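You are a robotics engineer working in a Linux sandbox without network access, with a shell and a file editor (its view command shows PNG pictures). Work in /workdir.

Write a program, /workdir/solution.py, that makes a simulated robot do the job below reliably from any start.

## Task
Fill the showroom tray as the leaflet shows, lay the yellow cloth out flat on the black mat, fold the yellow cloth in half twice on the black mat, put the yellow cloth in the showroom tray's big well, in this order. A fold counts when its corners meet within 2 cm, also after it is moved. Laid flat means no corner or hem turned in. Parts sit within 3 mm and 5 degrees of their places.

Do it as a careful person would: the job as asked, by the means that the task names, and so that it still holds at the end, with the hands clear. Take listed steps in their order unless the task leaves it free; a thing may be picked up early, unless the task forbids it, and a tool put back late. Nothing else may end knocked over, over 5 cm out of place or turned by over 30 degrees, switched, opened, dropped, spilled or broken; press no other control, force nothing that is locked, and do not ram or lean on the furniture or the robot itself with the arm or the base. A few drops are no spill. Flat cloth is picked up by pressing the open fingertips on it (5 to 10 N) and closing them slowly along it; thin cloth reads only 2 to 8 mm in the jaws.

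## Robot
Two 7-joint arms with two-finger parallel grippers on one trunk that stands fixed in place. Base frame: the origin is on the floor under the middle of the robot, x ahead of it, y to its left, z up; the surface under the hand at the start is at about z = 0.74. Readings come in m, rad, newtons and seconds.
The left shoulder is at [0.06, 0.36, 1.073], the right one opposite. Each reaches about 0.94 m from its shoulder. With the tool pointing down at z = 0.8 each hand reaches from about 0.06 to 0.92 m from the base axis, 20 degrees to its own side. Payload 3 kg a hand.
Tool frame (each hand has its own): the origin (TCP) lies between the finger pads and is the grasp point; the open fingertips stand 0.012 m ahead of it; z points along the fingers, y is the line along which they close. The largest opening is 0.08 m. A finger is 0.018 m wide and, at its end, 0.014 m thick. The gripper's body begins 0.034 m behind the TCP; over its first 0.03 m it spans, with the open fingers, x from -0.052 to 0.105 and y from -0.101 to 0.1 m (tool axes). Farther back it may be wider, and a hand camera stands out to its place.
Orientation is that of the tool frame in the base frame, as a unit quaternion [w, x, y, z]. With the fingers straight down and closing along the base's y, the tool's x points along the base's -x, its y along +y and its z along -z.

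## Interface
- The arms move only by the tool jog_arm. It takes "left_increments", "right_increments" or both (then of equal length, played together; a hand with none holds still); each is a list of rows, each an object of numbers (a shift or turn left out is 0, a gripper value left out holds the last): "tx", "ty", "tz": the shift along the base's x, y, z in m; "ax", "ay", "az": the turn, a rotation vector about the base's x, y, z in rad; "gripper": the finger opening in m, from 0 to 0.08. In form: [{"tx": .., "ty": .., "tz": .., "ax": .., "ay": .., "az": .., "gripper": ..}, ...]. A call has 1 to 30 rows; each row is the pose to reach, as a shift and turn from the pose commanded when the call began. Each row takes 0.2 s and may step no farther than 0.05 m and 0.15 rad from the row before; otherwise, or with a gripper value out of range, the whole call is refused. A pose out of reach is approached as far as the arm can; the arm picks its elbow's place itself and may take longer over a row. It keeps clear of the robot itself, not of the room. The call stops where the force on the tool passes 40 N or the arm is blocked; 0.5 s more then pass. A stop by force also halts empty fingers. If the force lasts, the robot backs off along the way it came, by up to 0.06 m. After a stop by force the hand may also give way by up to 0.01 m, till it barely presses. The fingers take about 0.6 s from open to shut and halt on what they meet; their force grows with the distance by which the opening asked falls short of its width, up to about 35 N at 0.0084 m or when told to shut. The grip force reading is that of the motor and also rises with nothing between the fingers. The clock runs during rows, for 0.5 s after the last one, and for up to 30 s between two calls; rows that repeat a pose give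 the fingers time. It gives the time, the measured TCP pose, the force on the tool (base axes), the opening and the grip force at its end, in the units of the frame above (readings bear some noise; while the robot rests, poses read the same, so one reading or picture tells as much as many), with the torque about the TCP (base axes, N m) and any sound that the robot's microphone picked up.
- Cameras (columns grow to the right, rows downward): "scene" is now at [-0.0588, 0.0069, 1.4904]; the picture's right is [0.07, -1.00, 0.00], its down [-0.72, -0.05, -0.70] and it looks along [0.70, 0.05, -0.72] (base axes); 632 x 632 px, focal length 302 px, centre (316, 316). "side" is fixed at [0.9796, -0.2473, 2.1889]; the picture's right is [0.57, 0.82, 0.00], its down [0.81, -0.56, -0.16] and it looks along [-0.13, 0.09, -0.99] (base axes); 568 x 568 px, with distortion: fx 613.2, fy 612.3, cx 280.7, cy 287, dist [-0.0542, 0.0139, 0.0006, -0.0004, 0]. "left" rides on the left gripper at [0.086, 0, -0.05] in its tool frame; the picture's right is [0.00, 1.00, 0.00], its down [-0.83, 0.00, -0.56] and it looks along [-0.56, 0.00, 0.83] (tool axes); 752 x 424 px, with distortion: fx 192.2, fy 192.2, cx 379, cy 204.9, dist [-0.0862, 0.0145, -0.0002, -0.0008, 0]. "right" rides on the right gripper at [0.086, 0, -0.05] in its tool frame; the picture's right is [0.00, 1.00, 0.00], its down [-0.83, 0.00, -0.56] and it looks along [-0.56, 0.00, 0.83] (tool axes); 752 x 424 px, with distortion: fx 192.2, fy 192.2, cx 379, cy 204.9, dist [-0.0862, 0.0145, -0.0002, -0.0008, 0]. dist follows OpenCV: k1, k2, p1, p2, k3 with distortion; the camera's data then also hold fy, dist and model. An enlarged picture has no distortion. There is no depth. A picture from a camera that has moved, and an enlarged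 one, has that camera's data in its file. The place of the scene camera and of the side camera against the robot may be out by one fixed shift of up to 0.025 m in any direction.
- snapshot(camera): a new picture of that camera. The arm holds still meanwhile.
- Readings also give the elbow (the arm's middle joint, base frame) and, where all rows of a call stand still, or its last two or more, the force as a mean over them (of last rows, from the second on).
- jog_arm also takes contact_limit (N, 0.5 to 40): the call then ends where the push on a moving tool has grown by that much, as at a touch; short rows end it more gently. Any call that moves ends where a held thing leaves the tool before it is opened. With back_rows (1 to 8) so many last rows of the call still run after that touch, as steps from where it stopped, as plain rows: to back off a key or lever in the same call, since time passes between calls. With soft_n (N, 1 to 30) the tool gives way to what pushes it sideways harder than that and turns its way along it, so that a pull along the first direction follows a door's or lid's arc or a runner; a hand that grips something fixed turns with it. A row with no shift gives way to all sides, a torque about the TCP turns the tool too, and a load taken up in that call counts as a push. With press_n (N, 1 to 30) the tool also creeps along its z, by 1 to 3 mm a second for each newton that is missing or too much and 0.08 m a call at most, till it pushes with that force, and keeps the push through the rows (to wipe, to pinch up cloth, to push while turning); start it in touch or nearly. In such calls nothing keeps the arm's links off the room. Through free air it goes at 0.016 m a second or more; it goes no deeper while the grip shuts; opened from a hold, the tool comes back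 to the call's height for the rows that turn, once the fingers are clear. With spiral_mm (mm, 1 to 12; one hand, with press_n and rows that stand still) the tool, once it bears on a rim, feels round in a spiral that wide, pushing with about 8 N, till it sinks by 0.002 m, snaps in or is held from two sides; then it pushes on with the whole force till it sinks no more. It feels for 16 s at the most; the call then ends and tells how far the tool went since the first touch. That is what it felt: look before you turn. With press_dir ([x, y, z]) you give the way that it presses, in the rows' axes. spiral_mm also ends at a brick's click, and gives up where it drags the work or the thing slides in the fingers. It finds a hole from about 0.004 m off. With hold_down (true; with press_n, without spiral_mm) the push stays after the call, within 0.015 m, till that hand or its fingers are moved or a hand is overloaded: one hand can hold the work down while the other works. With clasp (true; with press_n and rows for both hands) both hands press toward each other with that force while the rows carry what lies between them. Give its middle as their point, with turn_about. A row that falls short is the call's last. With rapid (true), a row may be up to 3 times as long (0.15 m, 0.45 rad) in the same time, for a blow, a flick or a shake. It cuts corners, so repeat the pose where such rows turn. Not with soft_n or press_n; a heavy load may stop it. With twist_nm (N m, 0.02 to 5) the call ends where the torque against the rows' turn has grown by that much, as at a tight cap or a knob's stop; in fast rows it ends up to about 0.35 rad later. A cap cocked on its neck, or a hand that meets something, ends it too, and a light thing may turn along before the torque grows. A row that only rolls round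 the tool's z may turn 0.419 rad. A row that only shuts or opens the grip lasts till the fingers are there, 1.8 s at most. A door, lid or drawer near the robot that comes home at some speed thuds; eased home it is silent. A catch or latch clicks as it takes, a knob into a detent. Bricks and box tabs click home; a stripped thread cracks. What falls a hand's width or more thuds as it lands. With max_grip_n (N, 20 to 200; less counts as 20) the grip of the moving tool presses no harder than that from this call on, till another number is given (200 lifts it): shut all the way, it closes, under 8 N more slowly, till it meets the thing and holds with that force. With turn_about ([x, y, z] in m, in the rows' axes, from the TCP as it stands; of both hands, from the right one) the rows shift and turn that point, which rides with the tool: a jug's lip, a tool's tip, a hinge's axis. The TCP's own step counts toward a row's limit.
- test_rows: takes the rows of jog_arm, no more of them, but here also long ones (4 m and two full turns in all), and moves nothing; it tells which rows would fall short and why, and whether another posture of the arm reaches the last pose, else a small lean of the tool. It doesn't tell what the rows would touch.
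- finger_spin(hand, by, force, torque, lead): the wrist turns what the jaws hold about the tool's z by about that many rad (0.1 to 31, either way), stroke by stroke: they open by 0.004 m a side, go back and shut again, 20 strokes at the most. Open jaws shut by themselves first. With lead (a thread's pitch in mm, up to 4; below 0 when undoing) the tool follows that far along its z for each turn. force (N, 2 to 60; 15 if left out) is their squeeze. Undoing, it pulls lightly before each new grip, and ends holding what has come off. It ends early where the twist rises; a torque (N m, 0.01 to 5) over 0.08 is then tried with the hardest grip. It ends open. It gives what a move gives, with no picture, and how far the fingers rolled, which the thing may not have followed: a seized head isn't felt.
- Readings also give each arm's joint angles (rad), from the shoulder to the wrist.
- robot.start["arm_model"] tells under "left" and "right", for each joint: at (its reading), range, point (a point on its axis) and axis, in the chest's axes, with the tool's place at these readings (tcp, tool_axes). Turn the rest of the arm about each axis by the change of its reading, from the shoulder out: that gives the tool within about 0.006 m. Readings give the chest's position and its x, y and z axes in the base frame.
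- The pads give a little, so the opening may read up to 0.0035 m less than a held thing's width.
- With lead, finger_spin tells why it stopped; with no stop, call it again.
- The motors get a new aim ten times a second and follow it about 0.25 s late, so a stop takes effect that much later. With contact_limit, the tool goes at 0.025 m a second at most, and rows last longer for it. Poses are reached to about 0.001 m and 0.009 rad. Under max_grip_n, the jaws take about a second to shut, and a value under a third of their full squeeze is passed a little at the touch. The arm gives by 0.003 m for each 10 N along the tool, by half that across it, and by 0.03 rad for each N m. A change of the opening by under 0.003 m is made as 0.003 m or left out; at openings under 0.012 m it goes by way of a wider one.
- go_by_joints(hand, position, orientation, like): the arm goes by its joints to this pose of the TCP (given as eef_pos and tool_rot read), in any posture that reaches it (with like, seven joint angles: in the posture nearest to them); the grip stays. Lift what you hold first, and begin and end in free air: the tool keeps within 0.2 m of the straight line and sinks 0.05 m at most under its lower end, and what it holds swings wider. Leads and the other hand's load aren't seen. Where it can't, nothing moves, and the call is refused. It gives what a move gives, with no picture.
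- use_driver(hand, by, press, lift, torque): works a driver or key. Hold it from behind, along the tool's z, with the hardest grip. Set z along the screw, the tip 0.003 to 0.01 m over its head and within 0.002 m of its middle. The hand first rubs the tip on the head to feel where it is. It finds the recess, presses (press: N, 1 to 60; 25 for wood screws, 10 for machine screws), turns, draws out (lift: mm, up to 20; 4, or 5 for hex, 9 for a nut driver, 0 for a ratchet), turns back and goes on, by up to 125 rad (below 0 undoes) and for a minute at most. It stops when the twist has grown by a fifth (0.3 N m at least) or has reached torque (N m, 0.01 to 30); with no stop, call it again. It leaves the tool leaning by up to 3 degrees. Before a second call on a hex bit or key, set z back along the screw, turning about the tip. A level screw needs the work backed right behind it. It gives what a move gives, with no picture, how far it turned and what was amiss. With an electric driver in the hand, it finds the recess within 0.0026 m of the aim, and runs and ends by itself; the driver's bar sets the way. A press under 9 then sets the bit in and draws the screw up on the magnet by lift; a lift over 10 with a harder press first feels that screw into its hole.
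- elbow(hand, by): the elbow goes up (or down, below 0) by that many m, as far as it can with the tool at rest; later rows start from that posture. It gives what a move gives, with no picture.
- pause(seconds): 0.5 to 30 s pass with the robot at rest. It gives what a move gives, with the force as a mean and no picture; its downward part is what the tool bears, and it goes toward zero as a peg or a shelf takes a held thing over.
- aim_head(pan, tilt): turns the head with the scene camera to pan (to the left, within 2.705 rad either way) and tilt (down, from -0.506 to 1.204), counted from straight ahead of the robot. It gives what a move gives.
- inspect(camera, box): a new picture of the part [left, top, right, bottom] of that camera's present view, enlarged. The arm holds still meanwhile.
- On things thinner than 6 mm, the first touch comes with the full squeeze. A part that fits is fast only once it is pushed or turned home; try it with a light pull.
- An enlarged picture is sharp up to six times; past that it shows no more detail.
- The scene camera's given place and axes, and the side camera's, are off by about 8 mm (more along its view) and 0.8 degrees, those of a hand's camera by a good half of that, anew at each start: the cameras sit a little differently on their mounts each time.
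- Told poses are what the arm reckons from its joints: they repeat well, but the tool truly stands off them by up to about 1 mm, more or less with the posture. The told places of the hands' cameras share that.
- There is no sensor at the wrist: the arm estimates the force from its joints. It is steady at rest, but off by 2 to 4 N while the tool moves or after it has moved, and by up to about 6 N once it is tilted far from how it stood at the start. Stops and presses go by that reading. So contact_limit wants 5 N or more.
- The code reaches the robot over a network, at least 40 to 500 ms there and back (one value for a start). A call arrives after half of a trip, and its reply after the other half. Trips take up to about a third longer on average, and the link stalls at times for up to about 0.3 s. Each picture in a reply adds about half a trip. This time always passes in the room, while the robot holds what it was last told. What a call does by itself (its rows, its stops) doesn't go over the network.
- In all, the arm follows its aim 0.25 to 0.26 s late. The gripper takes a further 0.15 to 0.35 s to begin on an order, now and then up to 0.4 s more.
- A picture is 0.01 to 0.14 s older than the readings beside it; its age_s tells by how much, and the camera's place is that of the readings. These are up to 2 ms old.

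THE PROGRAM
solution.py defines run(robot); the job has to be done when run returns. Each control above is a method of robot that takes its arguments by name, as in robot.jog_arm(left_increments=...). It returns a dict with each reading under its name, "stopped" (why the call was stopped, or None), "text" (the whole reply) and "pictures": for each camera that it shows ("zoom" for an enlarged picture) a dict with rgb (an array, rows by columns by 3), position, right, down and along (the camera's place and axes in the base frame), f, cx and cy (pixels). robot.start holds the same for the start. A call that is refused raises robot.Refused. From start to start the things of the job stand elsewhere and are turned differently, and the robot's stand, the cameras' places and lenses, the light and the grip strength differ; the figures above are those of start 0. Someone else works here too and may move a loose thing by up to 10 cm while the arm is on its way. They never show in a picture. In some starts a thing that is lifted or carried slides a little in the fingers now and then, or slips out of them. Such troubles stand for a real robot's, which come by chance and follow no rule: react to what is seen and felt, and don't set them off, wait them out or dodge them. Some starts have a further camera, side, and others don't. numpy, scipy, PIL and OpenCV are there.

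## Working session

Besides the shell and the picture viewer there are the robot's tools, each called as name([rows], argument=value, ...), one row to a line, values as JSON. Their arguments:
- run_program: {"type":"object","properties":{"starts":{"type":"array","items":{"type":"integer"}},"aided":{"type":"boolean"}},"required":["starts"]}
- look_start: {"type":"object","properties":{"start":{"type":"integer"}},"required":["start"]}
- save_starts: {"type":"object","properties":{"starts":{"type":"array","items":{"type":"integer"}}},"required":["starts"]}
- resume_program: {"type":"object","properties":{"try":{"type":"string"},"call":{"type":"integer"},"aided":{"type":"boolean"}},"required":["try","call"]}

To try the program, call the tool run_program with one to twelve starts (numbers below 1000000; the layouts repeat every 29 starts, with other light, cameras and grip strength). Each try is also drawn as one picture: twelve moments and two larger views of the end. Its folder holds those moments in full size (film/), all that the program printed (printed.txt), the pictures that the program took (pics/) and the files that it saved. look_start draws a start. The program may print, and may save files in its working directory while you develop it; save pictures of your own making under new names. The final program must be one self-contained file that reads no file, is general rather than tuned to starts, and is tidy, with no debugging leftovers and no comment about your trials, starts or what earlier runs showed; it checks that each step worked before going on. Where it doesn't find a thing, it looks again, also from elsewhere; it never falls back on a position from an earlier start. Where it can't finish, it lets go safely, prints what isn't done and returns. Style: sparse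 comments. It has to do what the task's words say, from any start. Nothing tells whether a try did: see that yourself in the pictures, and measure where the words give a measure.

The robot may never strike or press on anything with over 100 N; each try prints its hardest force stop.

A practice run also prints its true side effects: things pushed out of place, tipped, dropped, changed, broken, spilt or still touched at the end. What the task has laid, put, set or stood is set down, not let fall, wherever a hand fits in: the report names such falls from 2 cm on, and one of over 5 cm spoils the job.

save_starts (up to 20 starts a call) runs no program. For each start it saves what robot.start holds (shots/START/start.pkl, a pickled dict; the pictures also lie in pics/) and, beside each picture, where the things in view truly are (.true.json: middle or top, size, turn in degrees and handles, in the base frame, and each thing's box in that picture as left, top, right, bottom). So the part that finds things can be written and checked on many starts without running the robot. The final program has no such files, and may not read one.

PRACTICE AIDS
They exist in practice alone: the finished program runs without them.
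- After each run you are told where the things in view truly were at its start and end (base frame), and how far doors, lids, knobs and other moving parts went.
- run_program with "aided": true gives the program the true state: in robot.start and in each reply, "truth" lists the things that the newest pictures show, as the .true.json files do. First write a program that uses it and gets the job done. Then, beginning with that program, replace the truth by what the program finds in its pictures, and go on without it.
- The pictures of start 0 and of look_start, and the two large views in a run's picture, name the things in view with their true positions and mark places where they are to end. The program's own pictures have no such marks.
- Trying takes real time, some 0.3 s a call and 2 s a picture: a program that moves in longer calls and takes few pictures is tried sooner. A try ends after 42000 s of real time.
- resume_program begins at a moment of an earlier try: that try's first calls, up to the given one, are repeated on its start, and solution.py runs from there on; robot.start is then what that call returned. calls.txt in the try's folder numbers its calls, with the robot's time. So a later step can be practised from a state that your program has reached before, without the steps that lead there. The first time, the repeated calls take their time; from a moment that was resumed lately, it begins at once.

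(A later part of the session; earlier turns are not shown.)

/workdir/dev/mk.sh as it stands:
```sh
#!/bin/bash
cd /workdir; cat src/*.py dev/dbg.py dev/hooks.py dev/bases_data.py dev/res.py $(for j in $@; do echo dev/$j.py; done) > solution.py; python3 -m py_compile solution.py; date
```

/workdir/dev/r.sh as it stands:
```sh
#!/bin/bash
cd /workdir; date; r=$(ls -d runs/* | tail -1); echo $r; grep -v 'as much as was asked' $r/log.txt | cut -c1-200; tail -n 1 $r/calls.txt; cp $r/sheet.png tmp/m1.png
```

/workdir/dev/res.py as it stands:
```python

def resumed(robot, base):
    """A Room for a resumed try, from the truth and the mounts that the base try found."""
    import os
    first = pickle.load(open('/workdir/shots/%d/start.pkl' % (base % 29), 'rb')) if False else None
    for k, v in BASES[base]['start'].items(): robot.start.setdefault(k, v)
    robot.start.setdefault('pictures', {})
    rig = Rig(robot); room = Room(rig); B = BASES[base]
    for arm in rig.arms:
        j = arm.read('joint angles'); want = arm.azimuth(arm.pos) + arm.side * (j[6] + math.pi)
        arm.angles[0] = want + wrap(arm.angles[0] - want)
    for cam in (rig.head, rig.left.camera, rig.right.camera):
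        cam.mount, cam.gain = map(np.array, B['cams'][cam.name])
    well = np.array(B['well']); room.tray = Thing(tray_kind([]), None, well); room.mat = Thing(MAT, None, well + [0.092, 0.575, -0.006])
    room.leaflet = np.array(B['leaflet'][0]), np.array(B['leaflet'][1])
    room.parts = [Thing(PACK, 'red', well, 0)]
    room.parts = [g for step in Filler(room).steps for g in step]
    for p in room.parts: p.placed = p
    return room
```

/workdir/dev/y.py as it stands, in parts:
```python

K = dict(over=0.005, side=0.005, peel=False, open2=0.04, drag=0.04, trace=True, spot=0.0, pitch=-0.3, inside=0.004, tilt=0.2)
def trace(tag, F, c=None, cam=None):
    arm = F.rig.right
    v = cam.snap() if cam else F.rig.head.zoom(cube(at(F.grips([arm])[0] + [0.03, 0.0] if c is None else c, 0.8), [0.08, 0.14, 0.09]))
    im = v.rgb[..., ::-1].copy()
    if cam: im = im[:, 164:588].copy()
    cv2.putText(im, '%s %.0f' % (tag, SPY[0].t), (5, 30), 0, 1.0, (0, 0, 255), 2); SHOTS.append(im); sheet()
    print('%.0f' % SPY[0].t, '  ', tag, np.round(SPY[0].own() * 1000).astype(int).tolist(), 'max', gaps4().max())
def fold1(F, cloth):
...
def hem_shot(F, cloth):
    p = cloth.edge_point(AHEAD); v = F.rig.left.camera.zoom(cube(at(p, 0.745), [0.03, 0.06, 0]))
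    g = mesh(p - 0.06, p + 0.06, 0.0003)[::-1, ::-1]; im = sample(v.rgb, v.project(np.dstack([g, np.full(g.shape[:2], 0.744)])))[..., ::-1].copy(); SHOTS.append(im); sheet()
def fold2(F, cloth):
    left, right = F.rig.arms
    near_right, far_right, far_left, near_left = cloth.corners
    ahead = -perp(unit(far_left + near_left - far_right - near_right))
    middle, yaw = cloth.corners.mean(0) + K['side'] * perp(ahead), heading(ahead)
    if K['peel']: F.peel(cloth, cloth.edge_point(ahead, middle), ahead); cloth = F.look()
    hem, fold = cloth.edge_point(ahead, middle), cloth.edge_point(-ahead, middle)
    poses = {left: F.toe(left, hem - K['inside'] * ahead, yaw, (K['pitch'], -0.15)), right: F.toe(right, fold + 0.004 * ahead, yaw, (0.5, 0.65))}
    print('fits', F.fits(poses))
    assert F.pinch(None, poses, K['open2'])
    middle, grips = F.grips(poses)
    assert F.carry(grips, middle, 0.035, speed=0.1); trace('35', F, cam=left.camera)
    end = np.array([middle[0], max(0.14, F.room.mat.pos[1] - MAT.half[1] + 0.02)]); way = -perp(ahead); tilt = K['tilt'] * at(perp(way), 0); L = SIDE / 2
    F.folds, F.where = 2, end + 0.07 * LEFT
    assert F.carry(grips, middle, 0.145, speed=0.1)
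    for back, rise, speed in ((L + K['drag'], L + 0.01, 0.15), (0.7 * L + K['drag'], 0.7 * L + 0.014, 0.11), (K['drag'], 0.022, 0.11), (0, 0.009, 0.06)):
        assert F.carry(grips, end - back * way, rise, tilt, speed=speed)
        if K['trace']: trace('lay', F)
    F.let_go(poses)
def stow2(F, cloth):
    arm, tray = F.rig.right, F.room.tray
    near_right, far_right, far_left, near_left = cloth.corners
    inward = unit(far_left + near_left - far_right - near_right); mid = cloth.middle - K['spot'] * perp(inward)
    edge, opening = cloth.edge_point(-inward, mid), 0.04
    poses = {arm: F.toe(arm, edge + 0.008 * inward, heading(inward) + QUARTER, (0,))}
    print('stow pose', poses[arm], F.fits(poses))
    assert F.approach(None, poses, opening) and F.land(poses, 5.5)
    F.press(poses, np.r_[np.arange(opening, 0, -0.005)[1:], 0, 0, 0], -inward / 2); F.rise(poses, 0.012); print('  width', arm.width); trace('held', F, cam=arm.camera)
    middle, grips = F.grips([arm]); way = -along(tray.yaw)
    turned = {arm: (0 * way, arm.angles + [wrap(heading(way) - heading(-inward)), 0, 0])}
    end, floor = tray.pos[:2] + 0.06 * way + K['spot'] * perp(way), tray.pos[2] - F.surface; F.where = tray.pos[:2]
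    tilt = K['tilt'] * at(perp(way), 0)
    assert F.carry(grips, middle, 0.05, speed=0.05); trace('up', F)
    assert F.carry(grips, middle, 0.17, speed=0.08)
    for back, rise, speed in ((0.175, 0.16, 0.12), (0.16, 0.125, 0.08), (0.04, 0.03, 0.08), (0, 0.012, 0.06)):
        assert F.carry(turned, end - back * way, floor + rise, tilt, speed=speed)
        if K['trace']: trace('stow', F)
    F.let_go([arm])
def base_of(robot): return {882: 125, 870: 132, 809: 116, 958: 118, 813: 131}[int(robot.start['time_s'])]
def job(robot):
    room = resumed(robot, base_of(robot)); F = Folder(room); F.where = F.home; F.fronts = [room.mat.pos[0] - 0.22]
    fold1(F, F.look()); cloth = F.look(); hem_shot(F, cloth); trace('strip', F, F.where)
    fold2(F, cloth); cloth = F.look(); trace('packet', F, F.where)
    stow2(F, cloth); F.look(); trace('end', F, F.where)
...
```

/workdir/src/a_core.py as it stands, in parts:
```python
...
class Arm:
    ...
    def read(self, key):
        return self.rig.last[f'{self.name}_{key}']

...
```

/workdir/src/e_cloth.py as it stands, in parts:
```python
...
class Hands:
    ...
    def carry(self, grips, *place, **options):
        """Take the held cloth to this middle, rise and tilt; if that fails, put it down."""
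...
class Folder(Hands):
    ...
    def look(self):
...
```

```bash
cd /workdir; python3 - <<'EOF'
p='dev/y.py'; s=open(p).read()
s=s.replace("side=0.005, peel=False","side=0.0, peel=True").replace("if K['trace']: trace('lay', F)","if K['trace']: trace('lay', F, cam=left.camera)").replace("if K['trace']: trace('stow', F)","if K['trace']: trace('stow', F, cam=arm.camera)")
s=s.replace("cloth = F.look()\n    hem, fold","cloth = F.look(); hem_shot(F, cloth)\n    hem, fold")
s=s.replace("    assert F.carry(grips, middle, 0.145, speed=0.1)\n","    assert F.carry(grips, middle, 0.145, speed=0.1); trace('hang', F, cam=left.camera)\n")
s=s.replace("{882: 125,","{882: 125, 930: 125,").replace("    fold1(F, F.look()); cloth = F.look(); hem_shot(F, cloth); trace('strip', F, F.where)\n","    F.where = F.where - [0.07, 0]; cloth = F.look()\n")
open(p,'w').write(s)
EOF
dev/mk.sh m_cloth y
```

```text
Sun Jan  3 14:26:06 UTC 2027
```

resume_program(try="049_start125", call=471, aided=true)

```text
start 125: the program ran to its end; ended at 1052 s after 65 calls; force stops 0; side effects: none; picture: runs/050_start125/film.png
truly, at the start (base frame, m): small cleaner bottle middle [0.73, -0.048, 0.78], turned -48.0 degrees; round watch charger middle [0.648, -0.053, 0.746], turned 93.0 degrees; green watch head middle [0.708, -0.19, 0.745], turned -86.0 degrees; green strap pack middle [0.847, -0.052, 0.772], turned -18.0 degrees; round watch charger middle [0.608, -0.191, 0.746], turned 22.0 degrees; purple watch head middle [0.811, -0.186, 0.745], turned 3.0 degrees; purple strap pack middle [0.695, 0.028, 0.772], turned -106.0 degrees; round watch charger middle [0.636, -0.11, 0.746], turned 170.0 degrees; orange watch head middle [0.758, -0.118, 0.745], turned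 -154.0 degrees; orange strap pack middle [0.759, -0.207, 0.772], turned -94.0 degrees; round watch charger middle [0.572, -0.1, 0.746], turned 0.0 degrees; red watch head middle [0.854, -0.114, 0.745], turned 129.0 degrees; red strap pack middle [0.594, 0.017, 0.772], turned -64.0 degrees; yellow cloth middle [0.724, 0.243, 0.76], its own corners [[0.724, 0.34, 0.743], [0.71, 0.249, 0.743], [0.711, 0.106, 0.743], [0.654, 0.266, 0.744]], 28% lying open; black mat top [0.73, 0.24, 0.742], turned -90.0 degrees; showroom tray's big well top [0.638, -0.335, 0.748], turned -90.0 degrees
truly, at the end (base frame, m): small cleaner bottle middle [0.847, -0.475, 0.788], turned -48.0 degrees; round watch charger middle [0.846, -0.424, 0.754], turned 3.0 degrees; green watch head middle [0.768, -0.282, 0.753], turned -90.0 degrees; green strap pack middle [0.572, -0.47, 0.78], turned -90.0 degrees; round watch charger middle [0.847, -0.275, 0.754], turned 22.0 degrees; purple watch head middle [0.769, -0.345, 0.753], turned -90.0 degrees; purple strap pack middle [0.617, -0.47, 0.78], turned -90.0 degrees; round watch charger middle [0.847, -0.375, 0.754], turned -85.0 degrees; orange watch head middle [0.769, -0.406, 0.753], turned -90.0 degrees; orange strap pack middle [0.661, -0.471, 0.78], turned -90.0 degrees; round watch charger middle [0.847, -0.324, 0.754], turned 30.0 degrees; red watch head middle [0.769, -0.467, 0.753], turned -91.0 degrees; red strap pack middle [0.705, -0.471, 0.78], turned -90.0 degrees; yellow cloth middle [0.635, -0.333, 0.752], its own corners [[0.698, -0.398, 0.752], [0.697, -0.393, 0.749], [0.695, -0.402, 0.75], [0.7, -0.397, 0.751]], 26% lying open; black mat top [0.73, 0.24, 0.742], turned -90.0 degrees; showroom tray's big well top [0.636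, -0.335, 0.748], turned -90.0 degrees
None
```

```bash
cd /workdir; dev/r.sh
```

```text
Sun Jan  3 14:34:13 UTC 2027
runs/050_start125
931 LOOK f0 54% at [628 207] sides [135 280 136 275] diag [308 310] dent 2 bulge 8 | open 0.51 gaps [274   5 275   4 279 270] top 0.751
950 LOOK f0 53% at [627 207] sides [137 276 136 273] diag [303 310] dent 4 bulge 6 | open 0.51 gaps [266   9 275   1 275 266] top 0.757
fits True
    pinched 0.0025 0.0018 | 6:5.3/0.5 6:6.3/-0.1,4.3/0.3
979    35 [[692, 321, 744], [694, 98, 744], [697, 92, 743], [697, 322, 743]] max 230
982    hang [[682, 232, 765], [681, 186, 768], [686, 188, 762], [687, 230, 762]] max 46
984    lay [[685, 335, 765], [685, 300, 767], [690, 301, 761], [687, 332, 761]] max 35
987    lay [[684, 309, 743], [681, 273, 743], [689, 283, 743], [687, 308, 743]] max 36
989    lay [[684, 303, 744], [680, 271, 743], [686, 282, 743], [687, 303, 743]] max 33
991    lay [[683, 263, 747], [688, 254, 743], [691, 263, 746], [687, 266, 746]] max 12
1004 LOOK f2 27% at [627 197] sides [137 137 140 124] diag [182 198] dent 1 bulge 8 | open 0.26 gaps [12 10  5  3  8 12] top 0.771
1004    packet [[684, 265, 747], [688, 254, 743], [691, 263, 745], [687, 266, 746]] max 12
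stow pose [ 0.6316  0.136   0.7554 -3.0704  0.      0.    ] True
  width 0.0037
1020    held [[682, 275, 746], [685, 264, 743], [688, 274, 745], [683, 277, 745]] max 13
1022    up [[683, 264, 746], [686, 254, 743], [689, 263, 745], [684, 266, 745]] max 12
1030    stow [[775, -401, 792], [737, -384, 783], [740, -396, 785], [768, -399, 785]] max 43
1032    stow [[766, -400, 762], [730, -394, 751], [731, -404, 752], [757, -397, 761]] max 38
1035    stow [[725, -401, 769], [722, -395, 763], [719, -405, 764], [726, -399, 770]] max 11
1037    stow [[699, -398, 752], [698, -393, 749], [696, -402, 750], [701, -397, 751]] max 9
1051 LOOK f2 27% at [ 635 -331] sides [134 142 129 138] diag [198 185] dent 0 bulge 6 | open 0.26 gaps [6 9 7 2 5 5] top 0.772
1051    end [[698, -398, 752], [697, -393, 749], [695, -402, 750], [700, -397, 751]] max 9
536 1051.8 s inspect
```

View /workdir/tmp/m1.png

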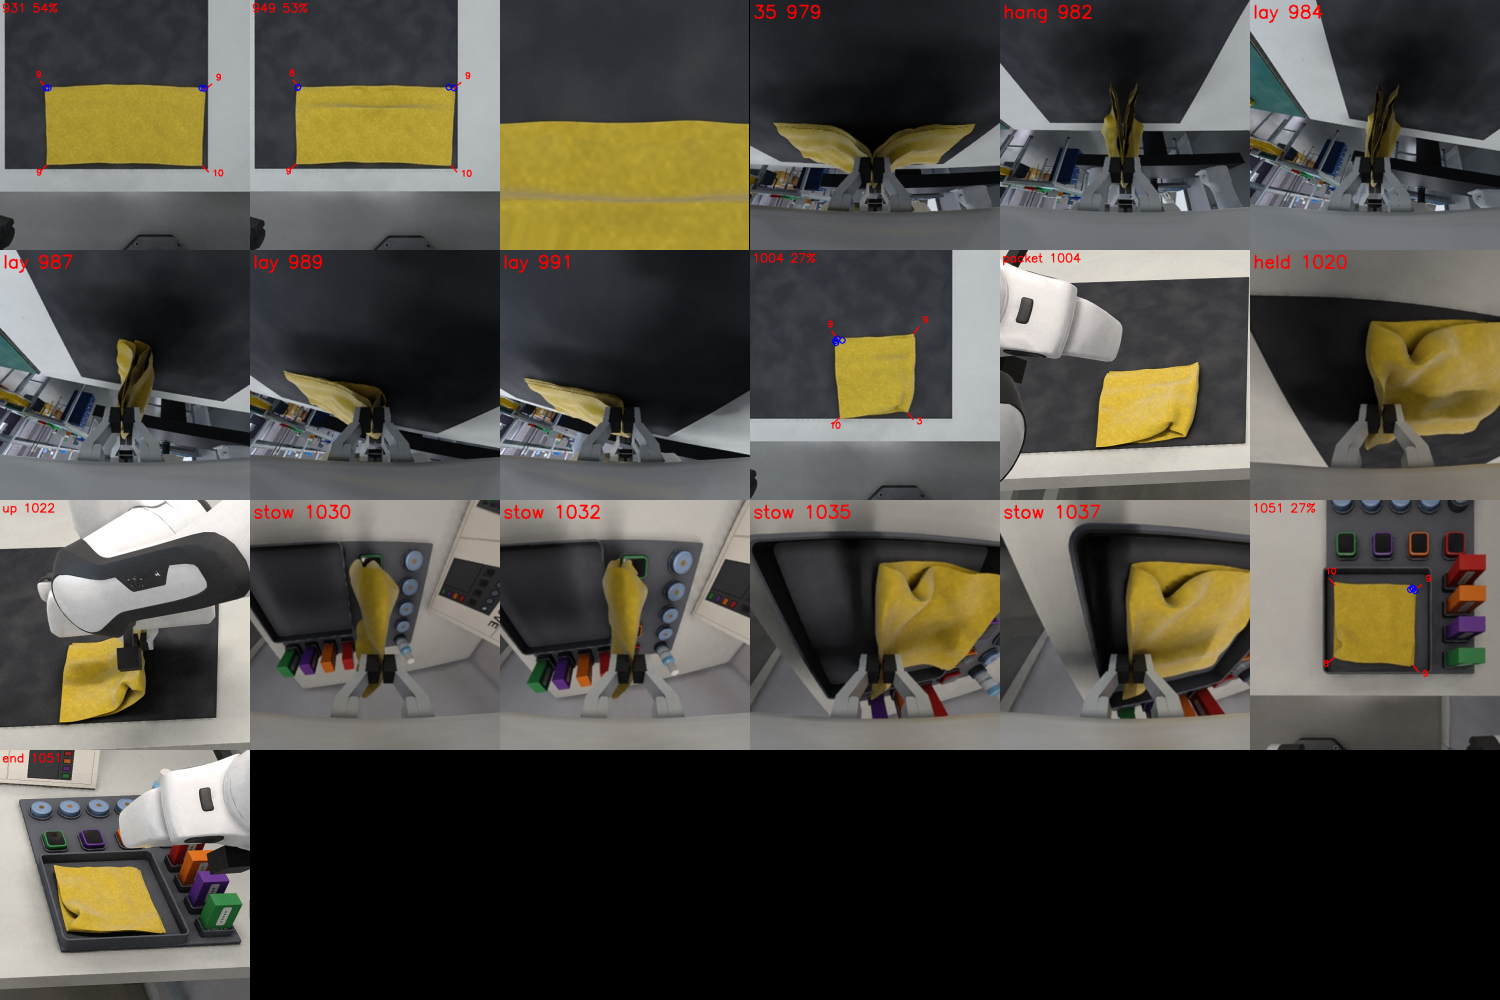

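View /workdir/runs/048_start141/sheet.png

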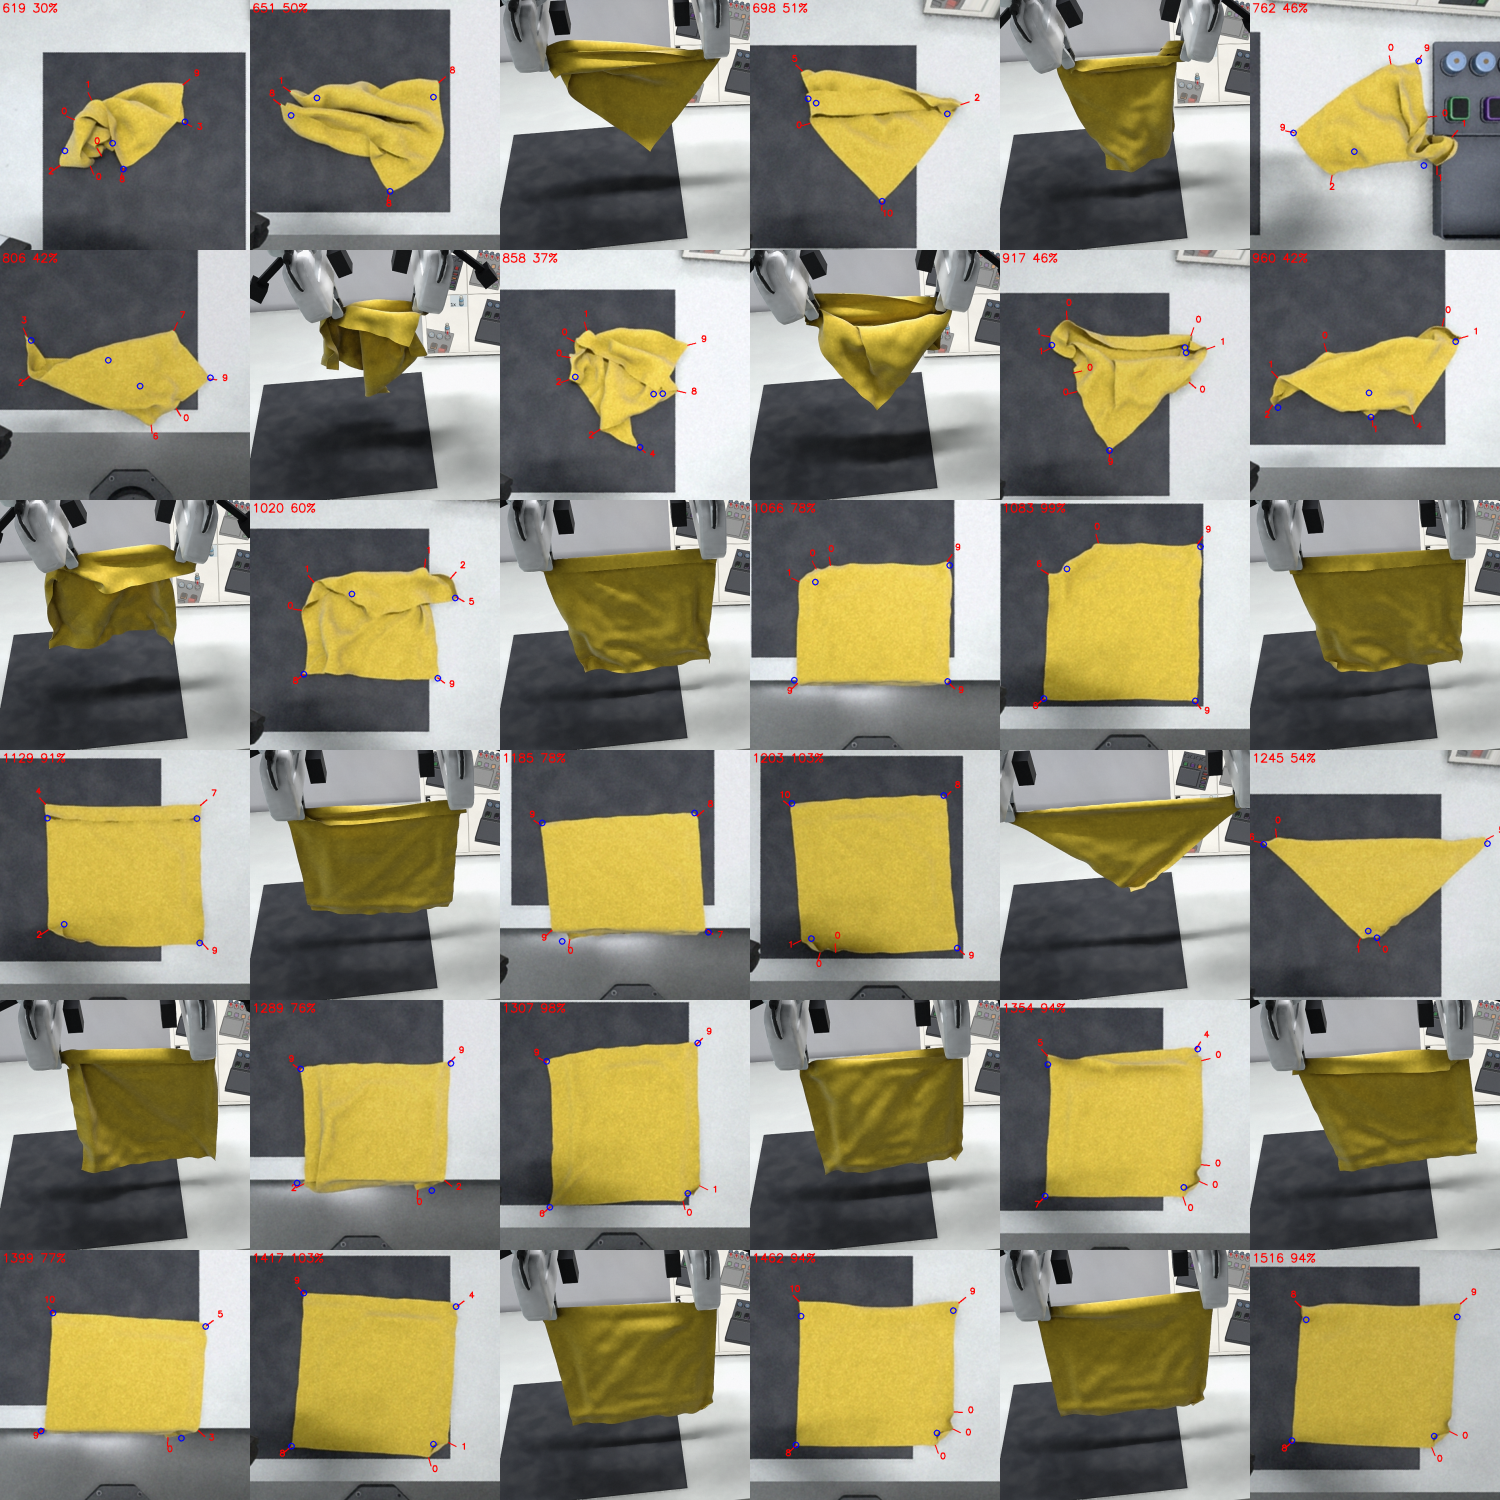

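```bash
cd /workdir; sed -n '/^698 LOOK/,/^806 LOOK/p' runs/048_start141/log.txt | cut -c1-200; sed -n '/^590 LOOK/,/^736/p' runs/048_start125/log.txt | cut -c1-200;  sed -n '/^1431 LOOK/,/^1474 LOOK/p' runs/048_start123/log.txt | cut -c1-200; awk '$2>1430 && $2<1455' runs/048_start123/calls.txt | tr '\n' ';'
```

```text
698 LOOK f0 51% at [767  34] sides [221 280  14 264] diag [269 287] dent 2 bulge 33 | open 0.46 gaps [ 21 208 192 247 223 232] top 0.773
698  > spread
698   pair 1.48 [0.6603 0.0277] [ 0.8003 -0.0879] -1.0 [-0.  0.]
    pinched 0.0 0.0024 | 6:7.2/-0.1,1.3/-0.6 6:6.7/-0.1,7.0/-2.2
    pinched 0.0019 0.0024 | 8:8.3/-0.9
   [733.6] stopped in row 4 (right hand): the force on the tool changed by as much as was asked; the commanded pose now lies on the row's line, as far along as the tool got
734   taut 0.17 0.232 0.48
763 LOOK f0 46% at [ 744 -243] sides [171 248 101 222] diag [287 249] dent 36 bulge 23 | open 0.43 gaps [112 255 189 132 196 240] top 0.793
763  > fetch
763   fetch right [ 0.8321 -0.3026]
    pinched 0.0019 | 6:5.8/-1.7
806 LOOK f0 42% at [611  90] sides [104 264  71 314] diag [330 269] dent 37 bulge 81 | open 0.4 gaps [125 209 143 183 324  73] top 0.77
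590 LOOK f0 66% at [760  53] sides [283 106 259 248] diag [370 248] dent 8 bulge 31 | open 0.62 gaps [257 253 228 171 373 110] top 0.764
590  > spread
590   pair 3.4 [0.8051 0.204 ] [0.6523 0.0421] -1.0 [-0. -0.]
    pinched 0.002 0.0005 | 7:7.3/0.6,5.0/0.5
    pinched 0.002 0.0 | 9:9.0/0.3
    pinched 0.002 0.0 | 10:8.7/0.4
651 LOOK f0 61% at [766  53] sides [220 360  80 199] diag [269 330] dent 12 bulge 32 | open 0.59 gaps [266 224 227 171 375 111] top 0.762
651  > spread
651   pair 2.3 [0.6727 0.034 ] [ 0.8061 -0.1043] -1.0 [-0.  0.]
    pinched 0.0 0.002 | 6:6.5/-0.2,2.0/-0.4 6:6.3/-0.2,5.9/-1.2
    pinched 0.0 0.002 | 8:9.0/-0.6
    pinched 0.0 0.002 | 9:8.7/-0.5
712 LOOK f0 64% at [747  41] sides [232 277 118 255] diag [252 364] dent 9 bulge 19 | open 0.61 gaps [258 226 222 157 367 122] top 0.761
712  > spread
712   pair 4.09 [0.7409 0.1912] [ 0.6551 -0.0109] -1.0 [-0. -0.]
    pinched 0.002 0.002 | 8:8.6/0.0,2.4/-1.2 8:6.3/0.0,7.7/-1.5
   [736.4] stopped in row 5 (right hand): the force on the tool changed by as much as was asked; the commanded pose now lies on the row's line, as far along as the tool got
736   taut 0.236 0.236 0.82
1431 LOOK f1 53% at [676 158] sides [137 277 137 272] diag [310 304] dent 6 bulge 7 | open 0.49 gaps [ 11 263  11 272 271 263] top 0.76
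1453 LOOK f1 53% at [676 158] sides [136 277 140 271] diag [308 305] dent 7 bulge 6 | open 0.49 gaps [ 11 263  11 272 271 263] top 0.76
1453  > fold_again
1474 LOOK f1 53% at [676 158] sides [135 276 138 273] diag [309 305] dent 5 bulge 6 | open 0.49 gaps [ 11 263  11 272 271 263] top 0.76
597 1430.7 s jog_arm;598 1431.2 s inspect;599 1434.7 s jog_arm;600 1439.7 s jog_arm;601 1441.4 s jog_arm;602 1441.8 s snapshot;603 1444.9 s jog_arm;604 1447.4 s jog_arm;605 1450.5 s jog_arm;606 1453.4 s jog_arm;607 1454.0 s inspect;
```

```bash
cd /workdir && wc -l src/*.py dev/*.py && cat src/a_core.py
```

```text
   323 src/a_core.py
   442 src/b_see.py
   306 src/c_room.py
   444 src/d_tray.py
   559 src/e_cloth.py
    41 src/f_main.py
     6 dev/addbase.py
    69 dev/base.py
    12 dev/bases.py
     2 dev/bases_data.py
    30 dev/c1.py
     9 dev/c10.py
     8 dev/c11.py
    12 dev/c12.py
     7 dev/c13.py
     9 dev/c14.py
     8 dev/c15.py
    12 dev/c16.py
    15 dev/c17.py
    10 dev/c18.py
     8 dev/c19.py
    45 dev/c2.py
     7 dev/c20.py
    37 dev/c3.py
     8 dev/c4.py
    12 dev/c5.py
    33 dev/c6.py
    16 dev/c7.py
    13 dev/c8.py
     7 dev/c9.py
     4 dev/callat.py
   243 dev/cl.py
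     7 dev/crop.py
    36 dev/dbg.py
    48 dev/e1.py
    26 dev/e10.py
    34 dev/e2.py
    26 dev/e3.py
    28 dev/e4.py
    10 dev/e5.py
    24 dev/e6.py
    21 dev/e7.py
    30 dev/e8.py
    26 dev/e9.py
    15 dev/exp.py
    17 dev/heaps.py
    68 dev/hooks.py
     4 dev/k1.py
    11 dev/k2.py
    15 dev/k3.py
    29 dev/m_cloth.py
    23 dev/m_fall.py
    11 dev/m_tray.py
    15 dev/mont.py
    32 dev/off.py
    20 dev/own.py
    36 dev/pairs.py
    18 dev/reach.py
    19 dev/res.py
    10 dev/summ.py
    50 dev/t1.py
    16 dev/t10.py
    24 dev/t11.py
    14 dev/t12.py
    14 dev/t13.py
    10 dev/t14.py
    12 dev/t15.py
    13 dev/t16.py
    23 dev/t17.py
    21 dev/t18.py
    44 dev/t19.py
    16 dev/t2.py
    13 dev/t20.py
    14 dev/t21.py
    10 dev/t22.py
    33 dev/t3.py
    26 dev/t4.py
    30 dev/t5.py
    15 dev/t6.py
    25 dev/t7.py
    15 dev/t8.py
    11 dev/t9.py
     7 dev/truth.py
    13 dev/v1.py
     9 dev/vw.py
    37 dev/x.py
    72 dev/y.py
  4003 total
"""Fill the showroom tray, lay the cloth flat, fold it twice and put it in the big well."""
import collections
import copy
import itertools
import math

import cv2
import numpy as np
from scipy import ndimage, optimize
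from scipy.spatial.transform import Rotation

UP = np.array([0.0, 0.0, 1.0])
TIP = 0.012


class Trouble(Exception):
    """A step failed and could not be made good."""


def norm(v):
    return float(np.linalg.norm(v))


def unit(v):
    return np.asarray(v, float) / max(norm(v), 1e-12)


def wrap(a, period=2 * math.pi):
    return (a + period / 2) % period - period / 2


def heading(v):
    return math.atan2(v[1], v[0])


def along(a):
    return np.array([math.cos(a), math.sin(a)])


def perp(v):
    return np.array([-v[1], v[0]])


def at(xy, z):
    return np.array([xy[0], xy[1], z], float)


def lattice(*axes):
    return np.array(list(itertools.product(*axes)), float)


def rot_z(a):
    c, s = math.cos(a), math.sin(a)
    return np.array([[c, -s, 0], [s, c, 0], [0, 0, 1.0]])


def rot_vec(v):
    return cv2.Rodrigues(np.asarray(v, float))[0]


def tool_rot(angles):
    """Yaw of the camera side, pitch of the fingers toward that side, roll along the jaws."""
    euler = np.reshape(angles, (-1, 3)) * [1, -1, 1] + [0, 0, math.pi]
    return Rotation.from_euler('ZYX', euler).as_matrix().reshape(*np.shape(angles), 3)


def row_count(change, speed):
    return max(1, math.ceil(max(norm(change[:3]) / (0.2 * speed), np.abs(change[3:]).sum() / 0.135)))


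def raised(pose, by):
    return pose + np.array([0, 0, by, 0, 0, 0])


def level(pose, z):
    return raised(pose, z - pose[2])


def tool_angles(rot, near_yaw):
    yaw = math.atan2(rot[1, 0], rot[0, 0])
    return np.array([near_yaw + wrap(yaw - near_yaw), math.asin(np.clip(rot[2, 0], -1, 1)),
                     math.atan2(-rot[2, 1], -rot[2, 2])])


# ---------------------------------------------------------------- arms

class Arm:
    def __init__(self, rig, name):
        self.rig, self.name = rig, name
        self.side = 1 if name == 'left' else -1
        model = rig.robot.start['arm_model'][name]
        points = np.array(model['point'])
        self.shoulder = points[0] + rig.robot.start['chest position']
        self.stretch = norm(points[3] - points[0]) + norm(points[4] - points[3])
        tool_z = np.array(model['tool_axes'])[:, 2]
        hand = np.array(model['tcp']) - points[5]
        self.hand_length = abs(float(hand @ tool_z))
        self.hand_offset = math.sqrt(hand @ hand - self.hand_length ** 2)
        self.angles = np.array([self.side * math.pi, 0, 0])
        self.opening = 0.08

    def read(self, key):
        return self.rig.last[f'{self.name}_{key}']

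    @property
    def pos(self):
        return np.array(self.read('eef_pos'))

    @property
    def rot(self):
        w, x, y, z = self.read('tool_rot')
        return Rotation.from_quat([x, y, z, w]).as_matrix()

    @property
    def width(self):
        return self.read('grip_width')

    @property
    def pose(self):
        return np.r_[self.pos, self.angles]

    @property
    def lost(self):
        """Whether the last move ended because the held thing left this hand."""
        reason = self.rig.last['stopped'] or ''
        return 'left the tool' in reason and f'{self.name} hand' in reason

    def azimuth(self, p):
        out = np.asarray(p)[..., :2] - self.shoulder[:2]
        return np.arctan2(out[..., 1], out[..., 0])

    def wrist(self, poses):
        axis = tool_rot(poses[..., 3:])[..., 2]
        back = poses[..., :3] - self.hand_length * axis
        out = back - self.shoulder
        out = out - (out * axis).sum(-1, keepdims=True) * axis
        return back - self.hand_offset * out / np.linalg.norm(out, axis=-1, keepdims=True)

    def slack(self, poses):
        """Reach to spare at these poses (position and angles), in m; below 0 also past the wrist's range."""
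        poses = np.asarray(poses, float)
        turn = self.side * (poses[..., 3] - self.azimuth(poses))
        spare = self.stretch - np.linalg.norm(self.wrist(poses) - self.shoulder, axis=-1)
        return np.where((turn < -0.35) | (turn > 5.0), -1.0, spare)

    def unwrap(self, poses):
        """The same poses, their yaws turned into the wrist's range."""
        poses = np.array(poses, float)
        azimuth = self.azimuth(poses)
        poses[..., 3] = azimuth + self.side * ((self.side * (poses[..., 3] - azimuth) + 0.8) % (2 * math.pi) - 0.8)
        return poses

    def settle(self, pose):
        """Go to a pose in free air by the joints, into the plain elbow-up posture."""
        p, angles, azimuth = pose[:3], pose[3:], self.azimuth(pose)
        x, y, z, w = Rotation.from_matrix(tool_rot(angles)).as_quat()
        like = [-self.side * azimuth, 0.6, 0, 1.6, 0, 1.0, self.side * (angles[0] - azimuth) - math.pi]
        reply = self.rig.robot.go_by_joints(hand=self.name, position=[float(v) for v in p],
                                            orientation=[w, x, y, z], like=[float(v) for v in like])
        self.angles = np.array(angles, float)
        self.rig.note(reply)

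    def go(self, *stops, **options):
        return self.rig.go({self: stops}, **options)

    def grip(self, opening, rows=3, **options):
        self.opening = opening
        return self.rig.jog({self: [{'gripper': opening}] * rows}, **options)


class Rig:
    def __init__(self, robot):
        self.robot = robot
        self.last = robot.start
        self.left, self.right = Arm(self, 'left'), Arm(self, 'right')
        self.arms = (self.left, self.right)
        self.note(robot.start)
        self.head = Camera(self, 'scene')
        for arm in self.arms:
            arm.camera = Camera(self, arm.name, arm)

    def note(self, reply):
        self.last = reply
        for arm in self.arms:
            arm.angles = tool_angles(arm.rot, arm.angles[0])
        return reply

    def other(self, arm):
        return self.left if arm is self.right else self.right

    def jog(self, rows, **options):
        return self.note(self.robot.jog_arm(**{f'{a.name}_increments': r for a, r in rows.items()}, **options))

    def pause(self, seconds):
        self.note(self.robot.pause(seconds=seconds))

    def go(self, stops, speed=0.22, opening=None, **options):
        """Move each arm through its poses, in step with the other; tell whether they got there."""
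        path = {arm: [arm.pose] for arm in stops}
        for ends in zip(*stops.values()):
            count = max(row_count(end - path[arm][-1], speed) for arm, end in zip(stops, ends))
            for arm, end in zip(stops, ends):
                path[arm] += list(np.linspace(path[arm][-1], end, count + 1)[1:])
        total = len(next(iter(path.values()))) - 1
        done = 0
        while done < total:
            count = min(30, total - done)
            while any(abs(path[a][done + k][3] - path[a][done][3]) > 2.6 for a in path for k in range(count + 1)):
                count -= 1
            rows = {arm: self.rows(arm, path[arm][done:done + count + 1], opening) for arm in path}
            reply = self.jog(rows, **options)
            if reply['stopped'] or 'out of reach' in reply['text']:
                return False
            done += count
        return True

    @staticmethod
    def rows(arm, poses, opening):
        p0, r0 = arm.pos, arm.rot
        shift_lag = poses[0][:3] - p0
        turn_lag = Rotation.from_matrix(tool_rot(poses[0][3:]) @ r0.T).as_rotvec()
        if opening is not None:
            arm.opening = opening
        rows = []
        for k, pose in enumerate(poses[1:], 1):
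            caught = min(1.0, k * 0.004 / max(norm(shift_lag), 1e-9), k * 0.01 / max(norm(turn_lag), 1e-9))
            shift = pose[:3] - p0 - (1 - caught) * shift_lag
            turn = Rotation.from_matrix(tool_rot(pose[3:]) @ r0.T @ rot_vec((caught - 1) * turn_lag)).as_rotvec()
            row = dict(zip(('tx', 'ty', 'tz', 'ax', 'ay', 'az'), map(float, np.r_[shift, turn])))
            if opening is not None:
                row['gripper'] = float(opening)
            rows.append(row)
        return rows


# ---------------------------------------------------------------- cameras

class View:
    """One picture; its camera's told place is corrected by that camera's mount error."""

    def __init__(self, data, camera):
        self.rgb, self.camera = data['rgb'], camera
        self.told_pos = np.array(data['position'], float)
        u, _, vt = np.linalg.svd(np.array([data['right'], data['down'], data['along']], float).T)
        self.told_rot = u @ vt
        self.focal = np.array([data['f'], data.get('fy', data['f'])])
        self.centre = np.array([data['cx'], data['cy']]) - 0.5
        self.dist = np.array(data['dist'], float) if 'dist' in data else None
        self.size = np.array(self.rgb.shape[1::-1])
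        self.hands = {arm.name: (arm.pos, arm.rot, arm.width) for arm in camera.rig.arms}
        self.tints = {}

    def pose(self):
        mount = self.camera.mount
        return self.told_pos + self.told_rot @ mount[:3], self.told_rot @ rot_vec(mount[3:])

    @property
    def eye(self):
        return self.pose()[0]

    def project(self, points):
        pos, rot = self.pose()
        q = (np.asarray(points, float) - pos) @ rot
        xy = q[..., :2] / np.maximum(q[..., 2:], 1e-3)
        if self.dist is not None:
            k1, k2, p1, p2, k3 = self.dist
            x, y = xy[..., 0], xy[..., 1]
            r2 = x * x + y * y
            k = 1 + r2 * (k1 + r2 * (k2 + r2 * k3))
            xy = np.stack([x * k + 2 * p1 * x * y + p2 * (r2 + 2 * x * x),
                           y * k + p1 * (r2 + 2 * y * y) + 2 * p2 * x * y], -1)
        return xy * self.focal + self.centre

    def rays(self, pixels):
        pixels = np.asarray(pixels, float)
        xy = ((pixels - self.centre) / self.focal).reshape(-1, 1, 2)
        if self.dist is not None:
            xy = cv2.undistortPointsIter(xy, np.eye(3), self.dist, None, None,
                                         (cv2.TERM_CRITERIA_COUNT, 30, 0))
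        return (np.c_[xy.reshape(-1, 2), np.ones(len(xy))] @ self.pose()[1].T).reshape(*pixels.shape[:-1], 3)

    def on_plane(self, pixels, z):
        pos, rays = self.eye, self.rays(pixels)
        return pos + rays * (z - pos[2]) / rays[..., 2:]

    def sees(self, pixels, margin=0):
        return np.all((pixels >= margin) & (pixels <= self.size - 1 - margin), -1)


class Camera:
    def __init__(self, rig, name, arm=None):
        self.rig, self.name, self.arm = rig, name, arm
        self.mount = np.zeros(6)
        self.gain = np.ones(3)
        pictures = rig.robot.start['pictures']
        self.whole = View(pictures[name], self) if name in pictures else None

    def snap(self):
        self.whole = View(self.rig.robot.snapshot(camera=self.name)['pictures'][self.name], self)
        return self.whole

    def expected(self):
        """The last whole view, moved to where the camera is now."""
        view = copy.copy(self.whole or self.snap())
        if self.arm:
            pos, rot, _ = view.hands[self.name]
            turn = self.arm.rot @ rot.T
            view.told_pos, view.told_rot = self.arm.pos + turn @ (view.told_pos - pos), turn @ view.told_rot
        return view

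    def zoom(self, points):
        """An enlarged picture that holds these points."""
        view = self.expected()
        pixels = np.clip(view.project(np.reshape(points, (-1, 3))), 0, view.size)
        half = np.maximum(np.ptp(pixels, axis=0) / 2, view.size / 14)
        middle = np.clip((pixels.max(0) + pixels.min(0)) / 2, view.size / 14, view.size * 13 / 14)
        box = np.r_[np.maximum(middle - half, 0), np.minimum(middle + half, view.size)]
        reply = self.rig.robot.inspect(camera=self.name, box=[int(v) for v in box])
        return View(reply['pictures']['zoom'], self)


def cube(centre, half):
    return np.asarray(centre) + np.array(list(itertools.product((-1, 1), repeat=3))) * half
```

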